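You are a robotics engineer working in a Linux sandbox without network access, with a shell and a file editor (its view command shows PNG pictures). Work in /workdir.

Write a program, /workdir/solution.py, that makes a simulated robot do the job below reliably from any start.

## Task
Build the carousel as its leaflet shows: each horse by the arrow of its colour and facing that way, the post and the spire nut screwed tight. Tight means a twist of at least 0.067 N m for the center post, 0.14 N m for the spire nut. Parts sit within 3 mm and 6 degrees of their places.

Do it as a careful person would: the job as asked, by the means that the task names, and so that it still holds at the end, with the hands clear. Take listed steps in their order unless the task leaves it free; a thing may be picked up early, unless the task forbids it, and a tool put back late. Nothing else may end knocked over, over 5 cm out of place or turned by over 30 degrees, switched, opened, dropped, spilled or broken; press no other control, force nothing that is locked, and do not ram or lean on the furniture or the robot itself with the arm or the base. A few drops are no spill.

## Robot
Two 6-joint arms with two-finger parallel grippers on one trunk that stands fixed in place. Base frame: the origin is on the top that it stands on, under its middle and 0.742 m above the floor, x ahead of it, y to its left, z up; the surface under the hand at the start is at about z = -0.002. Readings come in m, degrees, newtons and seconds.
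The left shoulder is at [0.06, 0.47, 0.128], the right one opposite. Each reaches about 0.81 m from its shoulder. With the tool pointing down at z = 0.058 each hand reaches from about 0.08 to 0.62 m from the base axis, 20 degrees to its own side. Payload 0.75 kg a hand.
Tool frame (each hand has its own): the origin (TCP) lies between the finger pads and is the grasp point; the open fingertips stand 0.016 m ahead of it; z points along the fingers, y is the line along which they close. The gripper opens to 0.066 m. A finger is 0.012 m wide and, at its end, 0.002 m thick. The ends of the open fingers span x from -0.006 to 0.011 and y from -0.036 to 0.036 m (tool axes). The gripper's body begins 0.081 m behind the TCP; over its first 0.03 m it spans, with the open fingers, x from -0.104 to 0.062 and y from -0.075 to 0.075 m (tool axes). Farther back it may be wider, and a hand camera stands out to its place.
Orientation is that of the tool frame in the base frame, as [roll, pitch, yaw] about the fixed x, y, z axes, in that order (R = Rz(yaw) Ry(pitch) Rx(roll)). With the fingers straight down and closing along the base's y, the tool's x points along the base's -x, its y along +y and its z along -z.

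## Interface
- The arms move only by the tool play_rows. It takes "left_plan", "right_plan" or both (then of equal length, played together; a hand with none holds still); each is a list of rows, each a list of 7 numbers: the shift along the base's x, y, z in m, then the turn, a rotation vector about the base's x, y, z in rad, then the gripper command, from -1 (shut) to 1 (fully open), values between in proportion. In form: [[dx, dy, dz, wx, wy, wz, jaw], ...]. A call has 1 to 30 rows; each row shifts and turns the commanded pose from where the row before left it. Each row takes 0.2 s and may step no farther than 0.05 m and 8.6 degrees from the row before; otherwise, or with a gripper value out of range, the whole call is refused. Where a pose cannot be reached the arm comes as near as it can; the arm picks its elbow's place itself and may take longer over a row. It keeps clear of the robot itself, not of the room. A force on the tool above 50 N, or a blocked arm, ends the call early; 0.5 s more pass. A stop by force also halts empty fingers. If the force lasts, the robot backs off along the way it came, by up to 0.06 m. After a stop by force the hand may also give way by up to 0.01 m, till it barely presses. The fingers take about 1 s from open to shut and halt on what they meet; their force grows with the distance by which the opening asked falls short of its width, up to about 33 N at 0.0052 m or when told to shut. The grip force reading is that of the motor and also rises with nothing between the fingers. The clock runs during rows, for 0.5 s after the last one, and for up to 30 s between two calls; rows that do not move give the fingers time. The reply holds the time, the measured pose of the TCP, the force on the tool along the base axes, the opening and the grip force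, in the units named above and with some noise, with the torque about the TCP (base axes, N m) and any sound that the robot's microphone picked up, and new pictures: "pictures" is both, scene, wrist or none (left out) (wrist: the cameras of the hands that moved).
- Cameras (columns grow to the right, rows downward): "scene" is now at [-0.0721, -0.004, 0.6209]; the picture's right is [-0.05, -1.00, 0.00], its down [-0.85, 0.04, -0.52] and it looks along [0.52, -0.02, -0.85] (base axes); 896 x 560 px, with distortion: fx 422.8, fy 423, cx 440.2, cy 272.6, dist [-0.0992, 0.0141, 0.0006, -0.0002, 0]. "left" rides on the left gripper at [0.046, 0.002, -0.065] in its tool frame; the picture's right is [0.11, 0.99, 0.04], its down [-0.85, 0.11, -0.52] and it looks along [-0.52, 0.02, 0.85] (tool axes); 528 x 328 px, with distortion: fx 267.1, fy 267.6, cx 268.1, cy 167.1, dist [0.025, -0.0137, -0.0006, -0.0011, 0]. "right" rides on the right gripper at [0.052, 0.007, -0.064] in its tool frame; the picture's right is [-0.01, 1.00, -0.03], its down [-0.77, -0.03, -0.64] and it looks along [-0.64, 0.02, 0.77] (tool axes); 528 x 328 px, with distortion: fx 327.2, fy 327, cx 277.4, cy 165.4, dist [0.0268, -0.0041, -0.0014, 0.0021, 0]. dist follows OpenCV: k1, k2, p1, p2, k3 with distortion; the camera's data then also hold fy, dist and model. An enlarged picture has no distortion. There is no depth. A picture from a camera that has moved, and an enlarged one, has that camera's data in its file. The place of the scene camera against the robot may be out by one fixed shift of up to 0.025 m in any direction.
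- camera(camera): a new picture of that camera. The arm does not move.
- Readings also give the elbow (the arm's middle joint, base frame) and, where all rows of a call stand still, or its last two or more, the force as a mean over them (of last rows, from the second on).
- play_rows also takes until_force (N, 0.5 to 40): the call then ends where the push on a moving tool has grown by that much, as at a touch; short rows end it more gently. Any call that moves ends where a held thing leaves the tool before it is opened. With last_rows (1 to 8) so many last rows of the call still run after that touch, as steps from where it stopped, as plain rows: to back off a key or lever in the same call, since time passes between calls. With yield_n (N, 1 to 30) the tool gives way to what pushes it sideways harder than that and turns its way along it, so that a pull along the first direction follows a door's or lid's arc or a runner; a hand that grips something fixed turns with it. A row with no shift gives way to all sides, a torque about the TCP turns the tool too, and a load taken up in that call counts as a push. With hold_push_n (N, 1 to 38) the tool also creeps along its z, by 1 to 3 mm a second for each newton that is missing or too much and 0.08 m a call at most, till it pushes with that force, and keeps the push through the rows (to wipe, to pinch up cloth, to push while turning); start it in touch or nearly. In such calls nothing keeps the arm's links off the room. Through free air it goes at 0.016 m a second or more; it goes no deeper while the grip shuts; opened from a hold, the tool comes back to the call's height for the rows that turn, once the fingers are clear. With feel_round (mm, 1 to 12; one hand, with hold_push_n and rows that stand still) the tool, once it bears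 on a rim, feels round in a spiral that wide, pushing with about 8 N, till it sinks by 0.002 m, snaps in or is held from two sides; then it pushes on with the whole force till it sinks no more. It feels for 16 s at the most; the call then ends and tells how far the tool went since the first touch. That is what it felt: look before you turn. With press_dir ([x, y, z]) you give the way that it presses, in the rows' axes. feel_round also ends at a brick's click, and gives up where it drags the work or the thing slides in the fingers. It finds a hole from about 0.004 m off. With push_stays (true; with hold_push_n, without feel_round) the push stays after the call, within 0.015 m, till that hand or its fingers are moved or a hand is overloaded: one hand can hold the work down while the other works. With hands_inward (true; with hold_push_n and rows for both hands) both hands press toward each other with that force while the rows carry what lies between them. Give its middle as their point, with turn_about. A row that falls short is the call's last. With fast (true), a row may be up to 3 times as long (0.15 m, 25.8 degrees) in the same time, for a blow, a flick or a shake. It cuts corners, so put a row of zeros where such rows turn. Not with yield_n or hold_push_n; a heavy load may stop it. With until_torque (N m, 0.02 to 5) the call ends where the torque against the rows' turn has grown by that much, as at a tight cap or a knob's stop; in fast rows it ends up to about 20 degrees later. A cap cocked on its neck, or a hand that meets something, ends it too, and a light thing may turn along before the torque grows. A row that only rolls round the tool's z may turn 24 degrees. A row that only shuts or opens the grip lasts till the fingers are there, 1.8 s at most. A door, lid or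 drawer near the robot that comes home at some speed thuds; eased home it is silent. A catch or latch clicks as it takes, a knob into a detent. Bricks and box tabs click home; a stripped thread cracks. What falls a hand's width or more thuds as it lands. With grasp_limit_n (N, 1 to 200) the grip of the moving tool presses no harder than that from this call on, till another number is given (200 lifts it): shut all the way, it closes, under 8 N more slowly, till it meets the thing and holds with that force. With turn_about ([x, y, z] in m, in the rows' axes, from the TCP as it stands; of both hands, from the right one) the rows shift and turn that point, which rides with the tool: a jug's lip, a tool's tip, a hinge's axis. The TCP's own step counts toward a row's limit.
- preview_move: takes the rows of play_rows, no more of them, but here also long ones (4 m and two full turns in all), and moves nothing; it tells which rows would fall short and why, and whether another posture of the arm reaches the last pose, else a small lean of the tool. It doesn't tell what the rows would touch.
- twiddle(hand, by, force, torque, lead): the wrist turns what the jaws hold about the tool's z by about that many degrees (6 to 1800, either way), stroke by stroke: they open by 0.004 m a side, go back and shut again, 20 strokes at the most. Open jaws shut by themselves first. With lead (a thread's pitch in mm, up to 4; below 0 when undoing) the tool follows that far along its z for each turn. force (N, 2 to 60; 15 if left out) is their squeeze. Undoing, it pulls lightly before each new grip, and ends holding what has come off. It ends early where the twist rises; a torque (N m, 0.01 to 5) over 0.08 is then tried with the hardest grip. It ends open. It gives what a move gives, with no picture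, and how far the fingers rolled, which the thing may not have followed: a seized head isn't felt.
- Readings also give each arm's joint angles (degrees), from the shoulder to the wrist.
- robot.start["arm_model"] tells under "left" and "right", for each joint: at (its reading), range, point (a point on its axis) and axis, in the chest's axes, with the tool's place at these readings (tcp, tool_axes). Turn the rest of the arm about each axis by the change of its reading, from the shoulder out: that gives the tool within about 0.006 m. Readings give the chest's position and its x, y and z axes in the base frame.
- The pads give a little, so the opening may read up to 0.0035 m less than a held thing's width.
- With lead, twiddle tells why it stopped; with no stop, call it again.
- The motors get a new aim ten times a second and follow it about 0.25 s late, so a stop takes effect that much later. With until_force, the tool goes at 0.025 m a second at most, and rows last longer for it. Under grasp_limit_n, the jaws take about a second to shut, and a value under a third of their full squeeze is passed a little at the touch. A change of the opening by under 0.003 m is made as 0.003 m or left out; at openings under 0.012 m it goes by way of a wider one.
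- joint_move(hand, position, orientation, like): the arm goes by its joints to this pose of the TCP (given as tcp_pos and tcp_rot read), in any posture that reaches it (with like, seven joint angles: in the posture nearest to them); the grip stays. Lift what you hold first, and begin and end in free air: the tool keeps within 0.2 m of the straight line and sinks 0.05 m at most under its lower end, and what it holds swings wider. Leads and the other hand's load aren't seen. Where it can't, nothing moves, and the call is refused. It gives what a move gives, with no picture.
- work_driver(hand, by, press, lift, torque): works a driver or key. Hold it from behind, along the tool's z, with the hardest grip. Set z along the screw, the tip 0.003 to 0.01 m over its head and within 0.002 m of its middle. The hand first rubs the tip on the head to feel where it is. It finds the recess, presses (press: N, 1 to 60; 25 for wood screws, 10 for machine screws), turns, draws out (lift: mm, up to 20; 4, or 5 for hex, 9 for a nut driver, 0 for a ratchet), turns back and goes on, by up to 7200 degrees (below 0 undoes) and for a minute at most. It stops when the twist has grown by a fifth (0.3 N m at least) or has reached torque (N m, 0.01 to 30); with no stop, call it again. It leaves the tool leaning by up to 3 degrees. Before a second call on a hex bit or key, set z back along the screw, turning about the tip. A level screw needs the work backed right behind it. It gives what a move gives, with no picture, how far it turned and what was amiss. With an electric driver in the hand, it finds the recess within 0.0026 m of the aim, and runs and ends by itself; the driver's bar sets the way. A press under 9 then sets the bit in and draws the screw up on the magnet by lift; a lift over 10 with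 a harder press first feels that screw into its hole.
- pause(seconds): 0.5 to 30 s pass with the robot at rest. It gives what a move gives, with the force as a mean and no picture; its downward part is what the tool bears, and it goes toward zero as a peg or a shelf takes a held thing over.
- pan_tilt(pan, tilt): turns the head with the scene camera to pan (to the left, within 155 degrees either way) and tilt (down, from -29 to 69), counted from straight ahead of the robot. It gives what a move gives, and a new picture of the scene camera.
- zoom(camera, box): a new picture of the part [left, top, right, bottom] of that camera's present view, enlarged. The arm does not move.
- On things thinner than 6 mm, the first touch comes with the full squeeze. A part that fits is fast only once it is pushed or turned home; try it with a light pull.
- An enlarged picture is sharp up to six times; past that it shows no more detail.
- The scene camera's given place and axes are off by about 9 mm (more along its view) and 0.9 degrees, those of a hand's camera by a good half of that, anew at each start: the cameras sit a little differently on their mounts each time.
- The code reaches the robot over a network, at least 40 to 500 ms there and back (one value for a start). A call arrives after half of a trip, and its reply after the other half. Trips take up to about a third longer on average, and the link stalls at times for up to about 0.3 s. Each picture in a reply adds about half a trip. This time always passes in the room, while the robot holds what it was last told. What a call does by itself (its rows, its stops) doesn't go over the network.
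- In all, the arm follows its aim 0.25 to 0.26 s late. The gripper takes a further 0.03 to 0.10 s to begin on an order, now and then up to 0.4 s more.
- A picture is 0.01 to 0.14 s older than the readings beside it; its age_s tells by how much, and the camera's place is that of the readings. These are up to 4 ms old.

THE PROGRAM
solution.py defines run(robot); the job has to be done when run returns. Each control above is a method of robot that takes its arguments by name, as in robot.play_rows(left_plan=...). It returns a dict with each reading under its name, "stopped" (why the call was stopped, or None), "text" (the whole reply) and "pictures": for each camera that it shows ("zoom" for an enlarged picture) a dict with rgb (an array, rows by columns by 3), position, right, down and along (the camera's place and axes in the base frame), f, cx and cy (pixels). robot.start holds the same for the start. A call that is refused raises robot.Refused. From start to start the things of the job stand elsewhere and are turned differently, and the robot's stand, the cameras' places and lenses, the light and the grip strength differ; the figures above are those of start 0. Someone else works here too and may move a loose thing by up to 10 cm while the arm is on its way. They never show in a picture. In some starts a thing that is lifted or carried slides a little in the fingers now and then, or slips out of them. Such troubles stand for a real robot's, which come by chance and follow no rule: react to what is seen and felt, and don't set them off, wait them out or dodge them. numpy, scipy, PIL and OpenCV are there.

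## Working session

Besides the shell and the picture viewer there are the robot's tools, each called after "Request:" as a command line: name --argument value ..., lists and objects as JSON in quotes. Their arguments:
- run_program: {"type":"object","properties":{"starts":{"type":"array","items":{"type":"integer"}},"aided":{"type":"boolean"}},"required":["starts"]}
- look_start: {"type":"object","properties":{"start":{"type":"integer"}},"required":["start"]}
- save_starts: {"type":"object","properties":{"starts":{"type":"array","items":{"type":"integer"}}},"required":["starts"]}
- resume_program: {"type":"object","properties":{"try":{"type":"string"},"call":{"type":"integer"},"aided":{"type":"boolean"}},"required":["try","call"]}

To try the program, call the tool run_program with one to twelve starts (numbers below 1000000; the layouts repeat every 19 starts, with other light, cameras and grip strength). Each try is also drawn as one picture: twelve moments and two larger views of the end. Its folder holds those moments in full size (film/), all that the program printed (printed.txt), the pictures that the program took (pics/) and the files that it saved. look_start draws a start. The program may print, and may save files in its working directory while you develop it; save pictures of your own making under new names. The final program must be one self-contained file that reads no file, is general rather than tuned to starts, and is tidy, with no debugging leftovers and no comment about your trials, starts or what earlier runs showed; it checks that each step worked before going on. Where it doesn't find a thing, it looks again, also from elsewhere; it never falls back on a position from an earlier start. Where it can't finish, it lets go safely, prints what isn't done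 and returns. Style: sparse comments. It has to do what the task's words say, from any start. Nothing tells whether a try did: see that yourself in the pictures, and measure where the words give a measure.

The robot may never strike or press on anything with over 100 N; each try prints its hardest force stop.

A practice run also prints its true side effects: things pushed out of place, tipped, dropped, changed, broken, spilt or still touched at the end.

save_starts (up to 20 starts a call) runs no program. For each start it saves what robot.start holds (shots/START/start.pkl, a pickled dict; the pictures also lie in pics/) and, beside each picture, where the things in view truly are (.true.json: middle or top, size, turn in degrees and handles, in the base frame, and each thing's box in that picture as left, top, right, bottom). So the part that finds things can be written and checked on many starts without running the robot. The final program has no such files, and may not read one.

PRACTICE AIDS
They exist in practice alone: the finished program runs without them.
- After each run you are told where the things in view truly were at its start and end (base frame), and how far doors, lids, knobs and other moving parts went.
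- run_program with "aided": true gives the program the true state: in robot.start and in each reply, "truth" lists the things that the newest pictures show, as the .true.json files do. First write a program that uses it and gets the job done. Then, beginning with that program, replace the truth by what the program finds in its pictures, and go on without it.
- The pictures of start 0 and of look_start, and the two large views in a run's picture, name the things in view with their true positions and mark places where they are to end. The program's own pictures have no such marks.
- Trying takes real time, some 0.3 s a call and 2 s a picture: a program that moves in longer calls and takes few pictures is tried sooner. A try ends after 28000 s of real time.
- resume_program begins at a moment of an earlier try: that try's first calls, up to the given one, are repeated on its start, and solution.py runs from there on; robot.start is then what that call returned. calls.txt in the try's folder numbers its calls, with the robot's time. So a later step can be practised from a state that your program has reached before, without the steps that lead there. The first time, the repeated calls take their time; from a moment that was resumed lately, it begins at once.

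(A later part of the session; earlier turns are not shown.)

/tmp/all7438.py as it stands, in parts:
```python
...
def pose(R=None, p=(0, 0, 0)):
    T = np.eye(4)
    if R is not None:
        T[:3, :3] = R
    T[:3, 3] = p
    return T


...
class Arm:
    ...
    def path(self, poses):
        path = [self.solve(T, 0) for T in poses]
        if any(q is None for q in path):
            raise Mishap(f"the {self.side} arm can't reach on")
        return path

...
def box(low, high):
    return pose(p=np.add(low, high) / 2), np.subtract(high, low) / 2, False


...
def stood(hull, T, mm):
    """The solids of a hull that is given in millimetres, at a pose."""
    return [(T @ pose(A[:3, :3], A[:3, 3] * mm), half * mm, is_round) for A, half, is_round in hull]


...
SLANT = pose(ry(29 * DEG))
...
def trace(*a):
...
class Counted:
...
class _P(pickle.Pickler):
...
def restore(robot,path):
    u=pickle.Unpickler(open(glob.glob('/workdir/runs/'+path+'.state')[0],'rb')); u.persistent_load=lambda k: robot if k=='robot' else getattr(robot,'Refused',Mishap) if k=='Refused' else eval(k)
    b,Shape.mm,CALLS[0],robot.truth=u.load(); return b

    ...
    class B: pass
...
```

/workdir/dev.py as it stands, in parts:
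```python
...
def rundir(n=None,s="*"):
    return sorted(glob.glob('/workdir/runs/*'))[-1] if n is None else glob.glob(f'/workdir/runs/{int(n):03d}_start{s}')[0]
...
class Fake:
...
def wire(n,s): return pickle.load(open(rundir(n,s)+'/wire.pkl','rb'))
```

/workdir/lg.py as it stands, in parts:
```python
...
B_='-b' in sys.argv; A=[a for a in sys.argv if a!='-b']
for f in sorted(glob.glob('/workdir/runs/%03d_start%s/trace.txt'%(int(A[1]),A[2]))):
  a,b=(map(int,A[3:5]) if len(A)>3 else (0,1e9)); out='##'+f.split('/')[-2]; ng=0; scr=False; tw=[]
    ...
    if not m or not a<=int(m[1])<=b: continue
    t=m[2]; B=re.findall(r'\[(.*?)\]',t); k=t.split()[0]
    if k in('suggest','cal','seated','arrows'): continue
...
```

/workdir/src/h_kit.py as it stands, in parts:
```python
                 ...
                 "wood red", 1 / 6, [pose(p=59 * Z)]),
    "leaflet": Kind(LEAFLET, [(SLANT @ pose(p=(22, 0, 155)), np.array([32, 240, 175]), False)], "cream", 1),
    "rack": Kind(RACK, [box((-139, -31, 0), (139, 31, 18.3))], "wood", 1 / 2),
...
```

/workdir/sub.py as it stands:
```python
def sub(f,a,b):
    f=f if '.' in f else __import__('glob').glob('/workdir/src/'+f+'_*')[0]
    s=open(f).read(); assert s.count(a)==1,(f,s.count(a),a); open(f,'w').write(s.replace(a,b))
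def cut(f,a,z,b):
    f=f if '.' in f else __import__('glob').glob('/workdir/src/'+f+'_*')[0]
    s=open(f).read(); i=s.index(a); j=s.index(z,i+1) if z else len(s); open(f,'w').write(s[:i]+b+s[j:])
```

View /workdir/v/a.png

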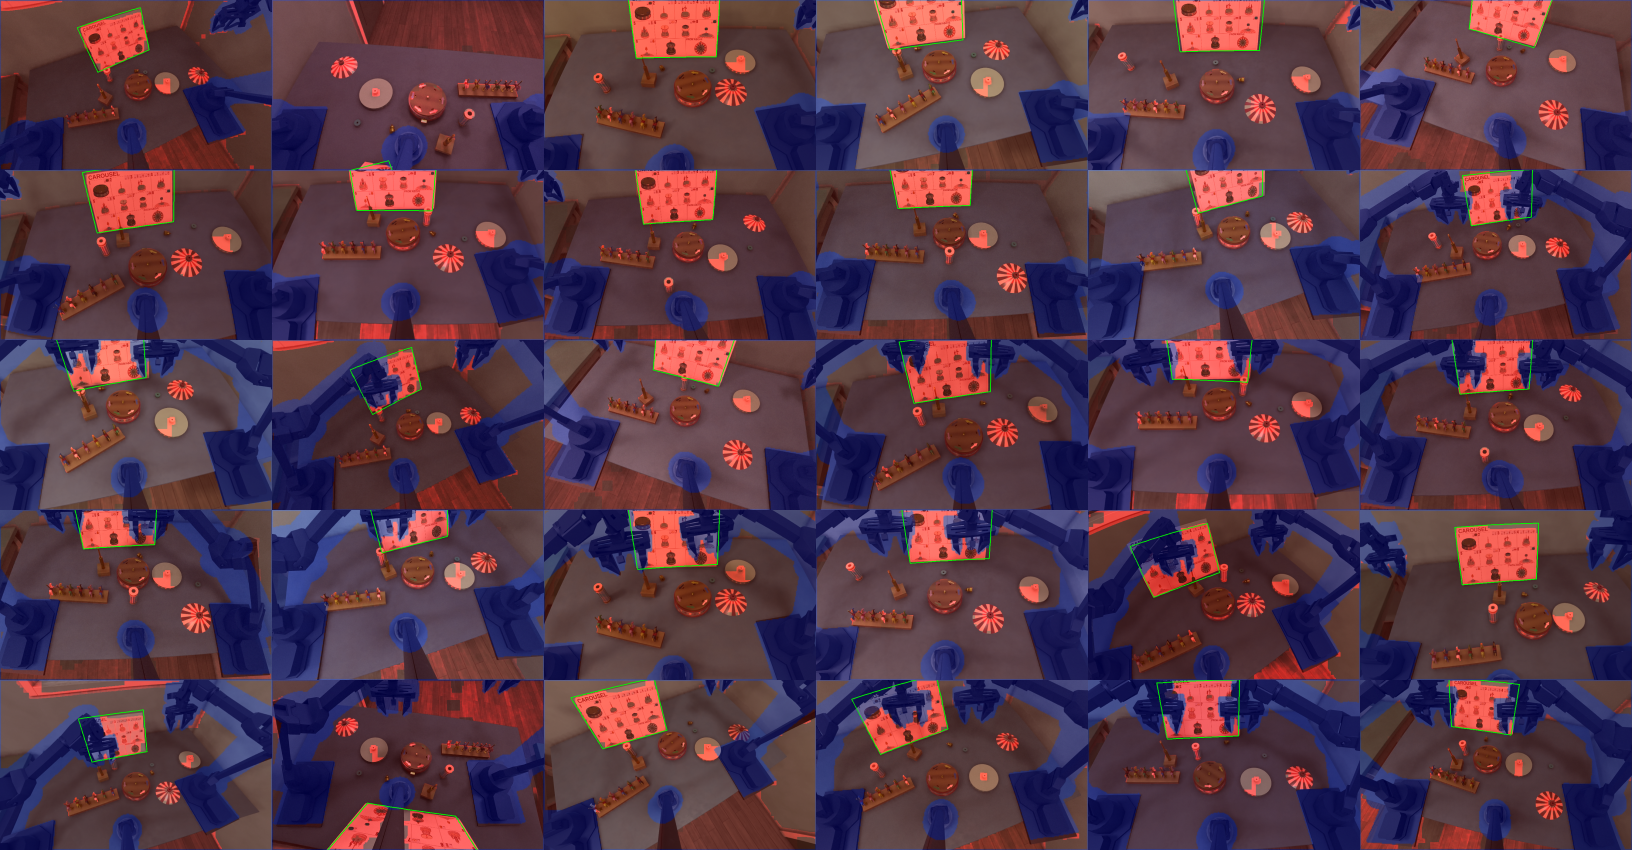

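```bash
cd /workdir && python3 - <<'E'
from sub import *
sub('h','''[(SLANT @ pose(p=(22, 0, 155)), np.array([32, 240, 175]), False)], "cream", 1),''','''stood([box((0, -225, 0), (54, 225, 300)), box((-10, -240, 40), (54, 240, 330))], SLANT, 1),
                    "cream", 1),''')
E
tail -62 runs/035_start5/trace.txt | cut -c1-170; tail -30 runs/035_start5/printed.txt
```

```text
c1027   marks [#364 0.74 0.82 n175 st6] [-0.45  3.48 -0.  ] [-0.4   0.07  0.35] [0.12 0.07 0.01]
c1027   gauge [#365 0.82 0.79 n203 st1] [-0.18  0.38 -0.29  0.16 -0.09  0.  ] at [ 0.07 -0.35  6.3 ] tilt 0.2
c1030   turn [-4.02  4.48 -0.16] tw 0.01 gap 21.7
c1034   marks [#366 0.83 0.85 n177 st3] [ 0.25  2.43 -0.  ] [-0.17  0.02  0.19] [ 0.07  0.08 -0.  ]
c1034   gauge [#367 0.78 0.81 n178 st1] [-0.24  0.02 -0.23 -0.01 -0.09  0.  ] at [-0.16 -0.33  6.07] tilt 0.3
c1037   turn [-3.45  2.94 -0.35] tw 0.00 gap 21.7
c1041   marks [#368 0.87 0.83 n175 st0] [ 0.05  0.24 -0.  ] [ 0.36 -0.04 -0.32] [-0.07 -0.02 -0.02]
c1041   gauge [#369 0.78 0.81 n170 st1] [-0.03 -0.03 -0.25  0.05  0.01  0.  ] at [-0.19 -0.36  5.82] tilt 0.2
c1043   turn [-3.71  2.6   1.47] tw -0.05 gap 21.7
c1047   marks [#370 0.86 0.84 n172 st0] [ 0.12  0.55 -0.  ] [ 0.11 -0.01 -0.09] [-0.05 -0.02 -0.02]
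c1047   gauge [#371 0.76 0.80 n154 st1] [-0.2  -0.09 -0.25 -0.02 -0.05 -0.  ] at [-0.39 -0.45  5.57] tilt 0.3
c1049   turn [-3.94  3.29 -0.5 ] tw 0.03 gap 21.7
c1053   marks [#372 0.89 0.84 n172 st1] [-0.19  1.1   0.  ] [-0.11 -0.    0.13] [0.04 0.06 0.  ]
c1053   gauge [#373 0.76 0.80 n169 st1] [-0.32 -0.04 -0.27  0.03  0.02  0.  ] at [-0.71 -0.49  5.3 ] tilt 0.3
c1056   turn [-2.88  2.45 -0.02] tw -0.01 gap 21.7
c1060   marks [#374 0.88 0.76 n160 st1] [-1.2   0.83 -0.  ] [-0.43  0.03  0.39] [ 0.01 -0.03  0.01]
c1060   gauge [#375 0.74 0.79 n155 st2] [ 0.99 -0.46 -0.25 -0.13  0.17 -0.  ] at [ 0.28 -0.95  5.06] tilt 0.2
c1062   turn [-4.12  2.65 -1.45] tw -0.12 gap 21.7
c1066   marks [#376 0.89 0.78 n164 st0] [ 0.91  0.13 -0.  ] [ 0.3   0.01 -0.32] [-0.02 -0.03 -0.01]
c1066   gauge [#377 0.73 0.79 n147 st1] [-0.77 -0.07 -0.25  0.   -0.1   0.  ] at [-0.49 -1.02  4.81] tilt 0.3
c1069   turn [-4.44  2.58 -0.02] tw -0.14 gap 21.7
c1073   marks [#378 0.89 0.80 n162 st0] [-0.02  0.43 -0.  ] [-0.01 -0.02  0.03] [0.08 0.1  0.  ]
c1073   gauge [#379 0.74 0.80 n168 st1] [-0.17 -0.04 -0.27  0.09  0.03  0.  ] at [-0.66 -1.06  4.53] tilt 0.2
c1077   turn [-4.82  3.01 -0.72] tw 0.04 gap 21.7
c1081   marks [#380 0.88 0.81 n159 st0] [-0.21  0.52 -0.  ] [-0.03 -0.01  0.04] [-0.01  0.01 -0.01]
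c1081   gauge [#381 0.71 0.80 n151 st1] [ 0.05 -0.01 -0.26 -0.02 -0.06  0.  ] at [-0.62 -1.07  4.28] tilt 0.2
c1083   turn [-3.7   2.69 -0.21] tw -0.08 gap 21.7
c1087   marks [#382 0.88 0.82 n161 st0] [-0.24  0.25 -0.  ] [-0.06  0.01  0.04] [ 0.02 -0.   -0.  ]
c1087   gauge [#383 0.73 0.81 n156 st1] [ 0.22 -0.01 -0.24 -0.04  0.05 -0.  ] at [-0.4  -1.08  4.03] tilt 0.2
c1092   turn [-3.17  2.63 -0.45] tw -0.06 gap 21.7
c1096   marks [#384 0.88 0.81 n143 st0] [ 0.4   0.47 -0.  ] [-0.13  0.    0.14] [-0.02 -0.02 -0.02]
c1096   gauge [#385 0.73 0.80 n147 st1] [-0.09  0.   -0.25  0.02  0.02  0.  ] at [-0.49 -1.08  3.78] tilt 0.2
c1098   turn [-3.93  2.44 -1.2 ] tw -0.06 gap 21.7
c1102   marks [#386 0.89 0.83 n152 st0] [ 0.51 -0.03  0.  ] [-0.08 -0.    0.09] [-0.06 -0.05 -0.03]
c1102   gauge [#387 0.76 0.80 n158 st1] [-0.28 -0.   -0.26 -0.02 -0.01 -0.  ] at [-0.78 -1.08  3.53] tilt 0.2
c1104   turn [-4.61  2.65 -0.37] tw -0.05 gap 21.7
c1108   marks [#388 0.88 0.82 n151 st0] [-0.11  0.39  0.  ] [-0.    0.    0.01] [-0.08 -0.07 -0.01]
c1108   gauge [#389 0.77 0.80 n154 st1] [-0.06 -0.   -0.25 -0.    0.06 -0.  ] at [-0.84 -1.08  3.27] tilt 0.2
c1110   turn [-3.92  3.12  0.03] tw -0.06 gap 21.7
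c1114   marks [#390 0.87 0.82 n147 st0] [-0.13  0.52  0.  ] [-0.12  0.    0.14] [0.08 0.07 0.04]
c1114   gauge [#391 0.75 0.80 n166 st1] [-0.02 -0.03 -0.26  0.01  0.01  0.  ] at [-0.85 -1.11  3.01] tilt 0.2
c1117   turn [-4.93  3.    0.78] tw -0.06 gap 21.7
c1121   marks [#392 0.86 0.82 n143 st0] [-0.27  0.63 -0.  ] [-0.03 -0.02  0.05] [-0.06 -0.02 -0.03]
c1121   gauge [#393 0.74 0.82 n154 st1] [-0.1   0.19 -0.23 -0.06 -0.05  0.  ] at [-0.95 -0.92  2.77] tilt 0.2
c1123   turn [-3.87  3.03  0.76] tw -0.07 gap 21.7
c1127   marks [#394 0.89 0.82 n128 st0] [-0.03  0.14 -0.  ] [-0.03  0.    0.03] [-0.09 -0.09 -0.03]
c1127   gauge [#395 0.73 0.82 n152 st1] [ 0.11 -0.02 -0.26  0.04  0.08 -0.  ] at [-0.84 -0.93  2.52] tilt 0.2
c1131   turn [-4.92  3.28  0.36] tw -0.10 gap 21.7
c1135   marks [#396 0.86 0.74 n130 st0] [-0.26  0.85 -0.  ] [ 0.15  0.   -0.14] [0.03 0.04 0.01]
c1135   gauge [#397 0.77 0.82 n168 st1] [-0.1   0.02 -0.24 -0.01  0.03 -0.  ] at [-0.94 -0.92  2.28] tilt 0.2
c1137   turn [-4.02  2.81  1.23] tw -0.07 gap 21.7
c1141   marks [#398 0.86 0.76 n117 st0] [-0.1   0.38 -0.  ] [ 0.1  0.  -0.1] [0.06 0.06 0.04]
c1141   gauge [#399 0.75 0.82 n151 st1] [ 0.03 -0.02 -0.26 -0.03  0.02 -0.  ] at [-0.91 -0.94  2.02] tilt 0.2
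c1143   turn [-0.9   1.92  0.63] tw -0.05 gap 21.7
c1144   spun [#400 0.78 n98 st1] 0.13 -17.82
c1146 screwed [3.27 3.01 2.77 2.52 2.28 2.02]
c1146 CHECKPOINT nut t 1844 cpu 183
c1151   spun [#401 0.96 n94 st0] 0.96 -0.17
c1152   match base [#402 0.67 n221 st0] [301.91 -18.02  54.77] yaw 10
c1152   arrows [0 0 2 3 4 0] [0.   0.   1.61 1.3  1.23 0.  ] 0
c1153   match holder [#403 0.75 n93 st0] [429.19  97.14  -4.09] yaw 78
c1154   match nut [#404 0.84 n163 st0] [301.5  -17.85 220.15] yaw 100
The carousel is built.
```

```bash
cd /workdir && python3 lg.py 35 '*' -b; python3 lg.py 34 '*' -b; ls runs/035_start5
```

```text
##035_start1 chi6 chi16 cal@55 1.008  nut LOST; leaflet -34,-3,-0/-1
 c189 MISHAP the nut isn't to be found |
 c251 MISHAP the nut isn't to be found |
 c312 MISHAP the nut isn't to be found |
 c371 MISHAP the nut isn't to be found |
 c432 MISHAP the nut isn't to be found |
 c493 MISHAP the nut isn't to be found |
##035_start10 chi23 chi79 cal@59 1.011  nut -10,-3,-2/43 nut:9.0r105 (5) st20/105 scr -.2 [.09 .14 .14] post(15)@405 nut:9.2r105R g#177 59/57/31(0 3 -0 2 -0 1) g#179 61/60/56(1 -0 0 -0 -1 7) green(8)@489 pink@533 black@577 yellow@619 blue:3.4l20R blue(11)@720 white@759 drum@798 nut:2.5r62 disc@850 canopy@891 collar@931 nut:2.5r62 (4) st20/90 scr -.2 [.20 .22 .38] nut(25)@1264
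##035_start3 chi7 chi49 cal@57 1.010  nut -9,-9,-2/44 nut:6.1r90 (4) st20/120 scr -.3 [.07 -.00 .25] post(10)@284 nut:6.1r90 green@331 pink@373 black@414 yellow@462 blue@504 white@552 drum@595 nut:6.1r90 disc@645 canopy@689 collar@738 nut:6.1r90 (4) st20/105 scr -.1 [.14 .19 .43] nut(22)@1059
##035_start4 chi17 chi32 cal@58 1.003  nut 17,7,-2/43 (4) st20/120 scr -.6 [.06 .06 .06] post(16)@386 green@440 pink@482 black@520 yellow(6)@576 blue:3.8l0R blue(8)@665 white@710 drum@752 disc@801 canopy@840 collar@877 (4) st30/105
 c1195 REPLY stopped in row 6 (right hand): the held thing left the tool; the commanded pose is now the measured one |
 c1195 MISHAP the right arm was stopped in row 6 (right hand): the held thing left the tool; the commanded pose is now the measured one | (20) st20/120 g#477 27/70/76(0 0 -0 1 0 0) scr -.2 [.21 .27 .29] nut@1238
##035_start5 chi10 chi35 cal@67 1.004  nut:8.4r105 (4) st20/90 scr -.7 [.06 .18 .20] post(16)@451 nut:8.4r105 green@504 pink@545 black@593 yellow@648 blue@694 white@738 drum@784 nut:7.7r90R disc@853 canopy@900 collar@940 (4) st30/90 m#360 74/83(-2 3 0) m#364 74/82(-0 3 -0) scr 2.0 [-.07 -.05 SPUN] nut(22)@1146
##035_start6 chi15 chi29 cal@58 1.005  nut 4,-15,-3/43 nut:7.3r90 (4) st20/90 m#68 90/88(1 -1 -4) m#70 91/88(1 -0 -3) scr -1.0 [.15 .16 .23] post(17)@408 nut:7.8r90 green@458 pink@497 black(7)@560 yellow@609 blue:3.3l20R blue(8)@689 white@730 drum@771 nut:7.6r90 disc@830 canopy@867 collar@908 nut:7.5r90 (4) st30/90 m#484 74/71(-0 3 -0) scr -.2 [.20 .26 SPUN] nut(28)@1323
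##035_start7 chi13 chi45 cal@59 1.009  nut 17,-4,-2/43 nut:8.8r90R (6) st30/90 scr -.3 [.09 .10 .13] post(18)@424 green@468 pink@508 black@549 yellow@593 blue@655 white@703 drum@751 disc@814 canopy(9)@905 collar@943 (4) st30/90 scr .2 [.18 .13 SPUN] nut(24)@1313
##035_start8 chi5 chi21 cal@61 1.004  (4) st10/120 scr .0 [-.00 .07 .25] post(8)@277 green@330 pink@376 g#177 64/59/0(1 13 2 8 -2 10) black@428 yellow@468 blue@517 white@559 drum@606 disc@654 canopy@701 collar@742 (4) st10/120 scr .1 [.06 .19 .36] nut(16)@990
##034_start2 chi4 chi21 cal@59 1.003  drum LOST; leaflet 25,38,-0/-14 (4) st0/150 scr -.5 [.18 .19 .21] post(10)@324 green@377 pink@424 black@466 yellow@510 blue:3.5l0R blue(8)@603 white@643 drum@688 disc@747 loc#318 13/7(1 -1 0 -1 1 -0)
 c761 MISHAP the canopy isn't where it was | canopy@798 collar@837 (4) st10/150 scr .0 [.09 .22 .44] nut(16)@1087
##034_start33 chi15 chi35 cal@64 1.003  leaflet -72,-196,-9/-15 nut:4.8l75 (4) st0/150 scr .4 [.03 .16 .25] post(7)@256 nut:4.8l75 green@305 pink@352 black(10)@430 yellow@468 blue@516 white@555 drum@593 nut:5.2l75 disc@650 canopy@695 collar@733 nut:4.8l75 (4) st10/150 scr .4 [.09 .16 .34] nut(16)@978
##034_start9 chi12 chi74 cal@57 1.006  (4) st0/150 scr .0 [.17 .18 .24] post(9)@300 nut:15.1l120R green@371 pink(6)@435 black@477 yellow@521 blue@570 white@612 drum:3.3l10R drum@679 nut:2.6l62 disc@729 canopy@765 collar@808 nut:2.6l62 (4) st10/135 scr .3 [-.05 .05 .34] nut(19)@1062
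black.state
blue.state
cal.state
calls.txt
canopy.state
collar.state
disc.state
drum.state
film
film.png
fits
fits.pkl
green.state
log.pkl
nut.state
pics
pink.state
post.state
printed.txt
solution.py
trace.txt
white.state
wire.pkl
yellow.state
```

```bash
cd /workdir && awk '{c=substr($1,2)+0; if (c>=1140 && c<=1240) print}' runs/035_start4/trace.txt | grep -v "marks\|match\|arrows" | cut -c1-150; grep -n "turn\|spun\|screwed" runs/035_start7/trace.txt | tail -22; grep -n "turn\|spun\|screwed" runs/035_start6/trace.txt | tail -16
```

```text
c1144   turn [-0.64  0.98 -2.25] tw 0.04 gap 22.7
c1145   spun [#456 0.95 n70 st0] 0.95 0.41
c1146   turn [-0.7   1.7  -2.08] tw -0.02 gap 22.7
c1147   spun [#457 0.96 n70 st0] 0.96 -0.08
c1148   turn [-0.92  2.61 -2.36] tw 0.05 gap 22.7
c1149   spun [#458 0.95 n70 st0] 0.95 -0.28
c1150   turn [-0.53  2.68 -2.33] tw 0.02 gap 22.2
c1151   spun [#459 0.95 n70 st0] 0.95 -0.29
c1152   turn [-0.61  1.25 -2.33] tw 0.08 gap 22.0
c1153   spun [#460 0.96 n70 st0] 0.96 -0.66
c1157   turn [-1.14  1.46 -2.21] tw 0.12 gap 22.0
c1158   spun [#461 0.96 n70 st0] 0.96 -0.67
c1162   turn [-0.91  1.9  -2.56] tw 0.18 gap 22.0
c1163   spun [#462 0.95 n70 st0] 0.95 -0.69
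c1167   gauge [#464 0.75 0.67 n215 st2] [-0.03 -0.05 -0.04 -0.05  0.16 -0.  ] at [ 0.69 -0.36  0.14] tilt 0.5
c1174   turn [-0.66  1.19 -1.99] tw 0.16 gap 22.2
c1175   spun [#465 0.95 n70 st0] 0.95 -0.86
c1179   turn [-1.33  2.46 -2.25] tw 0.12 gap 22.2
c1180   spun [#466 0.93 n68 st0] 0.93 -1.93
c1184   turn [-1.73  3.17 -2.38] tw 0.19 gap 22.5
c1185   spun [#467 0.91 n69 st1] 0.91 -2.80
c1189   turn [-1.83  3.89 -2.51] tw 0.12 gap 22.7
c1190   spun [#468 0.90 n69 st1] 0.90 -3.51
c1191   turn [-3.02  2.32 -2.35] tw -0.03 gap 22.5
c1192   spun [#469 0.89 n68 st1] 0.89 -3.52
c1193   turn [-4.88  0.95 -2.67] tw 0.08 gap 21.5
c1194   spun [#470 0.90 n69 st1] 0.90 -3.54
c1195 REPLY stopped in row 6 (right hand): the held thing left the tool; the commanded pose is now the measured one
c1195 MISHAP the right arm was stopped in row 6 (right hand): the held thing left the tool; the commanded pose is now the measured one
c1202   spun [#471 0.27 n16 st1] 0.23 -13.70
c1205 strokes 2.14 0 [ 20.   0. 165.  45.]
c1215   gauge [#477 0.27 0.70 0.76 n244 st1] [ 0.06  0.13 -0.31  0.63  0.22  0.  ] at [ 0.73 -0.28 -0.18] tilt 0.2
c1221   turn [ 0.69 -0.7  -3.11] tw 0.13 gap 22.5
c1222   spun [#478 0.95 n68 st0] 0.95 -0.01
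c1226   turn [ 1.39 -1.41 -3.33] tw 0.21 gap 22.0
c1227   spun [#479 0.95 n68 st0] 0.95 -0.02
c1231   turn [ 1.   -1.95 -3.45] tw 0.27 gap 22.0
c1232   spun [#480 0.95 n68 st0] 0.95 -0.05
c1236   turn [ 0.49 -1.96 -3.23] tw 0.29 gap 22.2
c1238 screwed [-0.18]
c1238 CHECKPOINT nut t 2445 cpu 209
701:c1264   turn [ 1.35 -0.29 -1.84] tw 0.09 gap 22.4
702:c1265   spun [#474 0.95 n97 st0] 0.95 -3.23
703:c1266   turn [ 1.41 -0.24 -2.87] tw 0.06 gap 21.7
704:c1267   spun [#475 0.95 n97 st0] 0.95 -3.24
705:c1271   turn [ 1.77 -0.57 -3.2 ] tw 0.12 gap 21.7
706:c1272   spun [#476 0.94 n97 st0] 0.94 -3.56
707:c1276   turn [ 1.8   0.12 -2.98] tw 0.08 gap 21.7
708:c1277   spun [#477 0.94 n97 st0] 0.94 -3.57
709:c1281   turn [ 0.71 -1.25 -3.13] tw 0.14 gap 21.6
710:c1282   spun [#478 0.91 n100 st0] 0.91 -6.91
711:c1286   turn [ 1.25 -0.14 -3.37] tw 0.15 gap 21.6
712:c1287   spun [#479 0.91 n100 st0] 0.91 -6.96
715:c1295   turn [ 1.27 -0.82 -2.55] tw 0.10 gap 22.4
716:c1296   spun [#482 0.90 n95 st0] 0.90 -6.95
717:c1300   turn [ 1.21 -0.86 -3.21] tw 0.12 gap 21.8
718:c1301   spun [#483 0.91 n96 st0] 0.91 -6.98
719:c1305   turn [ 1.95 -1.65 -3.23] tw 0.18 gap 21.7
720:c1306   spun [#484 0.90 n95 st0] 0.90 -8.06
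721:c1310   turn [-1.22 -1.98 -3.23] tw 0.13 gap 21.7
722:c1311   spun [#485 0.81 n101 st1] 0.13 -19.86
723:c1313 screwed [0.87 0.64 0.52 0.31 0.18 0.18]
725:c1317   spun [#486 0.96 n97 st0] 0.96 -0.03
712:c1283   turn [ 0.89  2.53 -1.11] tw 0.24 gap 22.2
713:c1284   spun [#480 0.87 n100 st0] 0.85 -9.96
714:c1288   turn [-0.34  1.56 -1.38] tw 0.15 gap 21.7
715:c1289   spun [#481 0.87 n101 st0] 0.86 -9.99
716:c1293   turn [-2.73  2.14 -1.26] tw 0.18 gap 21.5
717:c1294   spun [#482 0.84 n102 st1] 0.85 -11.53
718:c1298   turn [-4.15  3.35 -1.23] tw 0.23 gap 21.3
719:c1299   spun [#483 0.83 n101 st1] 0.83 -12.90
722:c1310   turn [ 1.13  2.24 -0.65] tw 0.17 gap 22.1
723:c1311   spun [#486 0.86 n97 st0] 0.86 -12.94
724:c1315   turn [ 1.33  1.8  -1.25] tw 0.20 gap 21.6
725:c1316   spun [#487 0.86 n97 st0] 0.86 -12.96
726:c1320   turn [-0.05  3.45 -1.24] tw 0.26 gap 21.6
727:c1321   spun [#488 0.83 n99 st1] 0.13 -16.16
728:c1323 screwed [ 0.63  0.28 -0.04 -0.21 -0.2  -0.22]
730:c1328   spun [#489 0.97 n100 st0] 0.97 0.00
```

```bash
cd /workdir && python3 - <<'E'
from dev import *
for d in sorted(glob.glob('runs/03[45]_start*')):
    r,s=int(d[5:8]),int(d.split('start')[1])
    if not os.path.exists(d+'/nut.state'): continue
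    o=d[5:]
    for c in('green','white','nut'):
        R=Counted(Fake(s)); j=restore(R,'%03d_start%d/%s'%(r,s,c)); t=R.truth
        b,p,n,co=t['carousel base'],t['center post'],t['spire nut'],t['canopy collar']
        o+=' | %s base %.1f post %.1f dz %.1f'%(c,b['yaw'],p['yaw'],1000*(p['foot_top_z'][0]-b['foot_top_z'][0]))
    o+=' nut %.1f collar %.1f  gap %.1f'%(n['yaw'],co['yaw'],1000*(n['foot_top_z'][0]-co['foot_top_z'][1]))
    print(o)
print(t['spire nut'],t['center post'],t['carousel base'])
W=wire(35,4); print(W[-1][2].keys()); print(W[-3][2]['text'])
E
```

```text
034_start2 | green base -89.0 post 100.0 dz 59.0 | white base -89.0 post 101.0 dz 59.0 | nut base -91.0 post 98.0 dz 59.0 nut 159.0 collar 19.0  gap 0.0
034_start33 | green base 77.0 post 46.0 dz 57.0 | white base 77.0 post 45.0 dz 57.0 | nut base 76.0 post 44.0 dz 57.0 nut -113.0 collar -28.0  gap 0.0
034_start9 | green base -78.0 post -169.0 dz 58.0 | white base -78.0 post -169.0 dz 58.0 | nut base -76.0 post -168.0 dz 58.0 nut 147.0 collar 9.0  gap 0.0
035_start10 | green base -93.0 post -152.0 dz 55.0 | white base -93.0 post -152.0 dz 55.0 | nut base -97.0 post -156.0 dz 55.0 nut -83.0 collar -17.0  gap 0.0
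035_start3 | green base -74.0 post -80.0 dz 56.0 | white base -74.0 post -79.0 dz 56.0 | nut base -76.0 post -82.0 dz 56.0 nut -93.0 collar 153.0  gap 0.0
035_start4 | green base -81.0 post -151.0 dz 60.0 | white base -81.0 post -151.0 dz 60.0 | nut base -85.0 post -156.0 dz 60.0 nut 91.0 collar -145.0  gap 0.0
035_start5 | green base -93.0 post -94.0 dz 58.0 | white base -93.0 post -93.0 dz 58.0 | nut base -111.0 post -112.0 dz 58.0 nut -153.0 collar 46.0  gap 2.0
035_start6 | green base -90.0 post -94.0 dz 57.0 | white base -90.0 post -94.0 dz 57.0 | nut base -106.0 post -110.0 dz 57.0 nut 82.0 collar -43.0  gap 0.0
035_start7 | green base -89.0 post -114.0 dz 58.0 | white base -89.0 post -112.0 dz 58.0 | nut base -109.0 post -134.0 dz 58.0 nut 133.0 collar -92.0  gap 0.0
035_start8 | green base -86.0 post -165.0 dz 59.0 | white base -86.0 post -165.0 dz 59.0 | nut base -87.0 post -166.0 dz 59.0 nut -47.0 collar 103.0  gap 0.0
{'name': 'spire nut', 'centre': [0.284, -0.081, 0.238], 'size': [0.024, 0.024, 0.038], 'yaw': -47.0, 'tilt': 0, 'foot_top_z': [0.219, 0.257]} {'name': 'center post', 'centre': [0.284, -0.081, 0.139], 'size': [0.017, 0.017, 0.177], 'yaw': -166.0, 'tilt': 0, 'foot_top_z': [0.05, 0.228]} {'name': 'carousel base', 'centre': [0.292, -0.081, 0.027], 'size': [0.164, 0.18, 0.072], 'yaw': -87.0, 'tilt': 0, 'foot_top_z': [-0.009, 0.063]}
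dict_keys(['stopped', 'text', 'time_s', 'left_tcp_pos', 'left_tcp_rot', 'left_force', 'left_mean force', 'left_torque', 'left_finger_gap', 'left_finger_force', 'left_joint angles', 'left_elbow', 'right_tcp_pos', 'right_tcp_rot', 'right_force', 'right_mean force', 'right_torque', 'right_finger_gap', 'right_finger_force', 'right_joint angles', 'right_elbow', "right joints allow a turn about the tool's z of", 'chest position', 'chest axes', 'head pan, tilt'])
5.92 times; it has an f, cx and cy of its own
```

```bash
cd /workdir && cat > tw.py <<'E'
import sys,re,glob
# tw.py RUN START [n]: last n strokes of each screwing: twists | miss at the end | height
n=int(sys.argv[3]) if len(sys.argv)>3 else 6
for f in sorted(glob.glob('/workdir/runs/%03d_start%s/trace.txt'%(int(sys.argv[1]),sys.argv[2]))):
  rows=[];cur=[];on=False
  for l in open(f):
    t=re.sub(' +',' ',l).split(None,1)[1].strip() if ' ' in l else ''; k=t.split()[0] if t else ''; B=re.findall(r'\[(.*?)\]',t)
    if k=='strokes': on=True; head=f.split('/')[-2]+' '+' '.join(t.split()[2:]); rows=[]; cur=[]
    if not on: continue
    if k=='turn': cur.append('%3d'%(100*float(t.split()[-3]))); miss=' '.join('%.0f'%float(x) for x in B[0].split())
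    if k=='gauge' and cur: rows.append(' '.join(cur)+' | '+miss+' | h%s'%B[2].split()[2]); cur=[]
    if k in('screwed','MISHAP'): rows.append(' '.join(cur)); print(head); print('\n'.join(r for r in rows[-n:] if r)); on=False
E
python3 tw.py 35 '[4567]' 7;  python3 tw.py 35 10 6
```

```text
035_start4 0 [ 20. 0. 165. 45.]
  2  -1  -2  -2  -5  -1   3   3 | 2 -0 -2 | h0.13
 -2   2  -4  -3   1   9   7   9 | 3 1 -6 | h-0.26
  1   0   4   6   2   8   7   8 | 2 -0 -19 | h-0.41
  2  -2   4   8   5   7   4   9 | 1 -0 -20 | h-0.42
  0   0   8   3   7   1   6   9 | 2 -0 -20 | h-0.49
  6   1   5   6   9   6   6   6 | 2 1 -23 | h-0.61
035_start4 1 [ 30. 0. 315. 210.]
 -7  -9 -12 -10  -3  -5   6 | -0 2 -3 | h1.29
 -5  -5  -8 -12 -12  -7  -6 | -0 2 -3 | h0.97
 -1  -5  -8  -6  -6  -5  -6 | 0 2 -3 | h0.64
  0  -8  -6 -10  -7  -9 -12 | -0 2 -3 | h0.37
 -5  -5  -7  -6  -7  -8  -2 | -0 2 -2 | h0.18
  4  -2   5   2   8  12  18 | -1 2 -3 | h0.14
 16  12  19  12  -3   8
035_start4 0 [ 20. 0. 165. 45.]
 13  21  27  28
035_start5 1 [ 20. 0. 285. 195.]
 -3  -7  -2  -5  -4  -1 | -2 2 -1 | h-0.39
 -4  -9  -9  -9  -5  -7 | -2 2 -2 | h-0.5
 -1  15  14   9  13  19 | -3 3 -3 | h-0.67
 17  13  11  11  13  16 | -2 3 -4 | h-0.55
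 16  12  10   9  12  18 | -1 3 -5 | h-0.48
 16  12  15   6  18  20 | -1 2 -6 | h-0.71
035_start5 1 [ 30. 0. 285. 195.]
 -5 | -5 3 -0 | h3.27
 -6 | -4 3 0 | h3.01
 -6 | -5 3 1 | h2.77
 -7 | -4 3 1 | h2.52
-10 | -5 3 0 | h2.28
 -7 | -4 3 1 | h2.02
 -5
035_start6 1 [ 20. 0. 285. 195.]
 -7  -6  -7   1  -5  -2 | 1 0 0 | h0.14
 -6  -7  -2  -7  -4  -2 | 2 0 0 | h-0.34
 -7  -7  -2  -4   8  -3 | 3 0 0 | h-0.68
  0  14  18  11  15  15 | 2 0 -3 | h-0.88
 20  18  17  16  16  20 | 2 0 -6 | h-0.88
 19  15  20  12  15  16 | 1 0 -5 | h-0.98
 23
035_start6 1 [ 30. 0. 285. 195.]
 -3  -4  -1   0  -1   2 | -0 2 1 | h0.63
 -4  -1  -8   0  -3   2 | 1 2 1 | h0.28
  2   0  -5  -2   1   7 | 1 2 -0 | h-0.04
 -2  -1  -4   4  15  25 | 0 1 0 | h-0.21
 14  14  14  11  16  22 | 0 2 -1 | h-0.2
 16  20  24  15  18  23 | -4 3 -1 | h-0.22
 17  20  26
035_start7 0 [ 30. 0. 165. 75.]
-13 -13  -7 -11  -4  -3 | 3 0 -1 | h0.13
 -8 -10   1   5  10  10 | 4 -0 -4 | h-0.15
 10   3   0   8  15  11 | 2 1 -6 | h-0.17
  1  -5   0   5   4   9 | 2 0 -7 | h-0.23
  1   0   9   6   5  10 | 2 1 -4 | h-0.5
  3  -8   1   9  10  13 | 3 0 -8 | h-0.28
035_start7 0 [ 30. 0. 165. 75.]
 -7  -7  -4  -4  -2  -5 | 1 -1 -0 | h0.87
-10  -6  -6 -12  -7  -8 | 1 -1 -0 | h0.64
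 -8  -7  -8  -3  -5  -5 | 1 -1 -2 | h0.52
  4  12  14   9  -8  14 | 4 3 -5 | h0.31
 12   4   7   6  19  20 | 4 1 -4 | h0.18
  9   6  12   8  14  15 | 1 -0 -3 | h0.18
 10  12  18  13
035_start10 1 [ 20. 0. 300. 195.]
  4  -1  -1   3   6   4   3 | 1 -0 -3 | h0.18
 -1  -2   1  -7  -1   4  12 | 1 -0 -0 | h-0.14
 14  10   9   9  12   8  13 | 1 0 -8 | h-0.15
 14   9   9   6  10  10  13 | 1 0 -8 | h-0.2
 17  12   7   6   9  14  14 | 1 0 -7 | h-0.24
035_start10 1 [ 20. 0. 300. 210.]
 -5  -3  -5  -2   4   3 | 2 0 -0 | h0.83
 -1  -2   0  -4   1   2 | 2 1 -1 | h0.53
 -1  -2  -1  -3  -1   3 | 2 0 -1 | h0.29
  1  -1   1  -6   0  -3 | 1 1 0 | h-0.06
  0   1  14  24  11  17 | 2 1 -0 | h-0.18
 15  20  22  38
```

```bash
cd /workdir && python3 - <<'E'
from dev import *
for r,s in [(35,4),(35,5),(35,6),(35,7),(35,10),(35,3),(35,8),(34,2),(34,9),(34,33)]:
    W=wire(r,s); L=open(rundir(r,s)+'/trace.txt').read().split('\n')
    i=[k for k,l in enumerate(L) if 'screwed' in l][0]; side=['left','right'][int([l for l in L if 'strokes' in l][0].split()[3])]
    T=[(int(l.split()[0][1:]),l) for l in L[:i] if ' turn ' in l]
    print(r,s,side,'grip',np.mean([W[c-1][2][side+'_finger_force'] for c,_ in T]).round(1),'gap',np.mean([W[c-1][2][side+'_finger_gap'] for c,_ in T]).round(4))
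    if s in(4,6):
        for c,l in T[-44:-22] if s==4 else T[-20:-8]:
            w=W[c-1][2]; print('   ',c,re.findall(r'\[(.*?)\]',l)[0],l.split()[-3],w.get(side+'_mean force',w[side+'_force']),w[side+'_torque'],w[side+'_finger_gap'],w[side+'_finger_force'],w[side+'_joint angles'][1],w[side+'_joint angles'][3])
E
```

```text
35 4 left grip 33.0 gap 0.0154
    258  1.23 -0.72 -1.68 -0.05 [-2.6, 11.3, 5.0] [-0.27, -0.19, 0.05] 0.0155 33.2 12.7 88.7
    260  1.52 -0.91 -1.99 -0.01 [-3.4, 9.8, 5.2] [-0.19, -0.1, 0.08] 0.0155 33.1 14.3 86.4
    262  1.58 -0.61 -2.08 0.03 [-3.5, 9.2, 5.8] [-0.12, -0.08, 0.11] 0.0155 32.8 16.4 83.3
    264  1.75 -0.44 -2.22 0.03 [-4.3, 8.8, 3.4] [-0.24, -0.14, 0.16] 0.0155 32.8 19.1 79.3
    272 -0.31  0.59 -0.49 -0.02 [-1.7, -6.2, 20.0] [0.38, -0.07, 0.16] 0.0152 33.1 17.5 81.3
    274  0.12  0.71 -1.27 0.02 [-0.4, -6.6, 19.5] [0.41, 0.09, 0.15] 0.0152 32.7 14.9 85.3
    276  0.64  0.48 -2.08 -0.04 [0.3, -5.7, 20.1] [0.4, 0.02, 0.07] 0.0152 33.3 13.3 87.7
    278  0.85  0.4  -2.29 -0.03 [1.5, -6.7, 18.3] [0.43, 0.05, 0.04] 0.0152 33.1 12.5 89.0
    280  1.35  0.56 -2.35 0.01 [-2.4, 12.0, 5.3] [-0.34, -0.13, 0.09] 0.0152 32.9 12.7 88.8
    285  1.39  0.51 -3.11 0.09 [-3.2, 11.68, 4.36] [-0.32, -0.09, 0.18] 0.0155 33.0 14.0 87.0
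    287  2.2   0.64 -4.54 0.07 [-3.3, 10.6, 3.9] [-0.25, -0.08, 0.17] 0.0155 32.5 16.3 83.8
    289  2.53  0.75 -6.09 0.09 [-2.4, 11.1, 5.0] [-0.25, -0.12, 0.22] 0.0152 32.9 19.3 79.7
    296  0.4  -0.45 -3.66 0.01 [-0.7, -8.5, 16.1] [0.35, -0.02, 0.17] 0.0155 32.6 17.8 81.7
    298  1.4  -0.89 -7.43 0.00 [0.9, -8.9, 16.8] [0.39, -0.01, 0.15] 0.0152 32.7 15.3 86.0
    300   1.51  -1.37 -11.04 0.04 [1.1, -10.9, 16.4] [0.35, -0.04, 0.17] 0.0152 33.4 13.6 89.3
    302   1.34  -1.93 -13.93 0.06 [2.1, -11.3, 16.3] [0.41, -0.04, 0.16] 0.0155 33.0 13.2 90.5
    304   1.44  -1.15 -15.36 0.02 [-3.0, 8.4, 3.5] [-0.43, -0.25, 0.15] 0.0155 32.3 13.4 90.5
    306   1.02  -1.18 -16.8  0.08 [-3.7, 11.7, 3.4] [-0.34, -0.14, 0.2] 0.0155 33.2 14.8 88.6
    308   1.15  -0.76 -18.11 0.07 [-3.8, 10.0, 4.3] [-0.3, -0.12, 0.2] 0.0155 33.3 17.0 85.6
    310   1.83  -0.24 -19.15 0.08 [-2.9, 9.9, 3.8] [-0.28, -0.16, 0.23] 0.0152 33.4 20.0 81.4
    317  1.06 -0.67 -3.48 0.02 [-0.1, -6.0, 15.6] [0.37, -0.08, 0.2] 0.0155 32.5 17.8 81.5
    319  1.6  -1.05 -7.16 -0.02 [1.3, -10.3, 16.7] [0.38, -0.08, 0.14] 0.0152 33.2 15.5 85.6
35 5 right grip 33.0 gap 0.015
35 6 right grip 33.0 gap 0.015
    289 2.52 0.21 0.1  -0.03 [-2.9, -11.5, 2.3] [0.48, -0.03, 0.14] 0.015 33.0 22.6 75.2
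    296 0.61 0.   0.   -0.00 [5.8, 3.9, 21.5] [-0.23, 0.36, 0.18] 0.015 33.0 20.2 78.8
    301  0.74  0.4  -0.19 0.14 [5.03, 5.91, 21.34] [-0.35, 0.27, 0.24] 0.015 32.0 18.5 81.6
    306  1.58  1.33 -1.2  0.18 [3.07, 3.04, 14.66] [-0.3, 0.15, 0.23] 0.015 32.7 18.2 82.1
    311  1.76  0.67 -1.85 0.11 [-5.25, -11.74, 4.07] [0.44, -0.18, 0.16] 0.015 32.6 18.6 81.8
    316  1.54  0.51 -2.52 0.15 [-4.53, -12.33, 4.29] [0.43, -0.19, 0.27] 0.015 33.2 20.0 79.7
    321  1.82  0.37 -3.26 0.15 [-5.37, -14.78, 4.29] [0.47, -0.16, 0.31] 0.015 33.1 22.7 75.6
    332  0.69  1.36 -0.88 0.20 [8.4, 9.69, 21.15] [-0.22, 0.1, 0.26] 0.0148 33.2 20.3 78.9
    337  1.28  2.05 -2.34 0.18 [7.71, 9.74, 21.15] [-0.32, 0.11, 0.24] 0.015 32.5 18.8 81.6
    342  2.16  1.75 -3.34 0.17 [5.76, 6.41, 15.89] [-0.13, 0.1, 0.22] 0.015 33.4 18.2 82.7
    347  1.91  0.48 -3.71 0.16 [-3.62, -10.44, 5.7] [0.41, -0.29, 0.22] 0.015 32.4 18.5 82.4
    352  1.57  0.11 -4.69 0.16 [-5.01, -12.9, 5.73] [0.38, -0.22, 0.27] 0.0148 32.8 20.0 80.3
35 7 left grip 32.9 gap 0.0151
35 10 right grip 33.0 gap 0.0141
35 3 left grip 33.0 gap 0.0143
35 8 right grip 32.1 gap 0.0156
34 2 right grip 33.0 gap 0.0152
34 9 right grip 32.9 gap 0.0151
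34 33 right grip 33.0 gap 0.0147
```

```bash
cd /workdir && python3 - <<'E'
from dev import *
for r,s,side,rg in [(35,4,'left',list(range(264,273))+list(range(289,297))),(35,6,'right',range(289,297))]:
    W=wire(r,s)
    for c in rg:
        n,k,w=W[c-1]
        if n=='play_rows': print('   ',c,len(k[side+'_plan']),w.get(side+'_mean force',w[side+'_force']),w[side+'_torque'],w[side+'_finger_gap'],w[side+'_joint angles'],w[side+'_tcp_pos'])
E
grep -n "gauge" runs/035_start4/trace.txt | sed -n 8,14p | cut -c1-60
```

```text
    264 6 [-4.3, 8.8, 3.4] [-0.24, -0.14, 0.16] 0.0155 [70.4, 19.1, 0.0, 79.3, 17.5, 72.1, -66.3] [0.1695, -0.0063, 0.1603]
    266 2 [-5.16, 14.24, -3.16] [-0.33, -0.06, 0.13] 0.0285 [70.4, 20.2, 0.0, 79.2, 17.1, 72.9, -66.4] [0.1695, -0.0043, 0.1508]
    267 18 [-0.68, 16.21, -4.64] [-0.32, 0.06, -0.13] 0.0285 [85.6, 20.5, 0.0, 76.5, -20.8, 75.4, 76.2] [0.1654, -0.0101, 0.1656]
    270 4 [0.58, -20.0, 2.71] [0.38, -0.06, 0.12] 0.0285 [85.5, 20.4, 0.0, 76.8, -20.3, 75.5, 76.3] [0.1649, -0.0081, 0.1648]
    271 2 [0.85, -17.41, 0.82] [0.19, -0.12, 0.09] 0.0152 [85.5, 20.4, 0.0, 76.8, -20.1, 75.5, 76.2] [0.1645, -0.0081, 0.1647]
    272 6 [-1.7, -6.2, 20.0] [0.38, -0.07, 0.16] 0.0152 [84.6, 17.5, 0.0, 81.3, -18.4, 69.4, 61.3] [0.1648, -0.0078, 0.1642]
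    289 6 [-2.4, 11.1, 5.0] [-0.25, -0.12, 0.22] 0.0152 [70.4, 19.3, 0.0, 79.7, 17.1, 71.9, -66.3] [0.1703, -0.0053, 0.156]
    291 2 [-0.86, 3.94, 2.61] [-0.27, -0.01, 0.12] 0.0283 [70.4, 20.0, 0.0, 79.7, 17.0, 71.9, -66.6] [0.1707, -0.0054, 0.1494]
    292 18 [-0.5, 16.59, -4.71] [-0.34, 0.08, -0.16] 0.0283 [85.4, 20.4, 0.0, 76.7, -20.1, 75.6, 75.9] [0.165, -0.0082, 0.1647]
    295 2 [-0.58, 15.54, -1.51] [-0.01, 0.15, 0.0] 0.0155 [85.5, 20.5, 0.0, 76.7, -20.4, 75.6, 76.0] [0.165, -0.0085, 0.1649]
    296 6 [-0.7, -8.5, 16.1] [0.35, -0.02, 0.17] 0.0155 [84.6, 17.8, 0.0, 81.7, -18.8, 68.9, 61.5] [0.1654, -0.0085, 0.1607]
    289 6 [-2.9, -11.5, 2.3] [0.48, -0.03, 0.14] 0.015 [65.9, 22.6, 0.0, 75.2, -13.6, 71.7, 61.6] [0.307, -0.028, 0.1506]
    291 2 [-1.16, -5.61, 2.1] [0.32, -0.22, 0.15] 0.0279 [65.9, 23.3, 0.0, 75.2, -13.4, 71.9, 61.6] [0.3057, -0.0277, 0.1436]
    292 15 [-12.29, -15.44, -5.75] [0.19, -0.33, -0.16] 0.0279 [53.5, 22.3, 0.0, 75.5, 19.8, 71.4, -48.8] [0.3088, -0.0257, 0.1572]
    295 2 [-9.38, -10.97, -1.58] [0.07, -0.14, -0.04] 0.015 [53.5, 22.4, 0.0, 75.4, 19.9, 71.5, -49.0] [0.3091, -0.0257, 0.1571]
    296 6 [5.8, 3.9, 21.5] [-0.23, 0.36, 0.18] 0.015 [55.3, 20.2, 0.0, 78.8, 15.3, 66.6, -31.8] [0.3082, -0.0259, 0.1552]
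104:c151   gauge [#69 0.95 0.87 n126 st1] [ 0.05 -0.02 -0.53
107:c157   gauge [#71 0.96 0.88 n131 st0] [-0.02  0.01 -0.39
110:c163   gauge [#73 0.95 0.88 n129 st1] [ 0.   -0.03 -0.5 
128:c184   gauge [#83 0.96 0.86 n128 st0] [-0.04 -0.01 -0.19
146:c206   gauge [#93 0.97 0.87 n129 st1] [-0.03  0.04 -0.48
164:c227   gauge [#103 0.97 0.87 n128 st0] [ 0.   -0.01 -0.3
182:c248   gauge [#113 0.95 0.88 n128 st1] [ 0.02  0.01 -0.5
```

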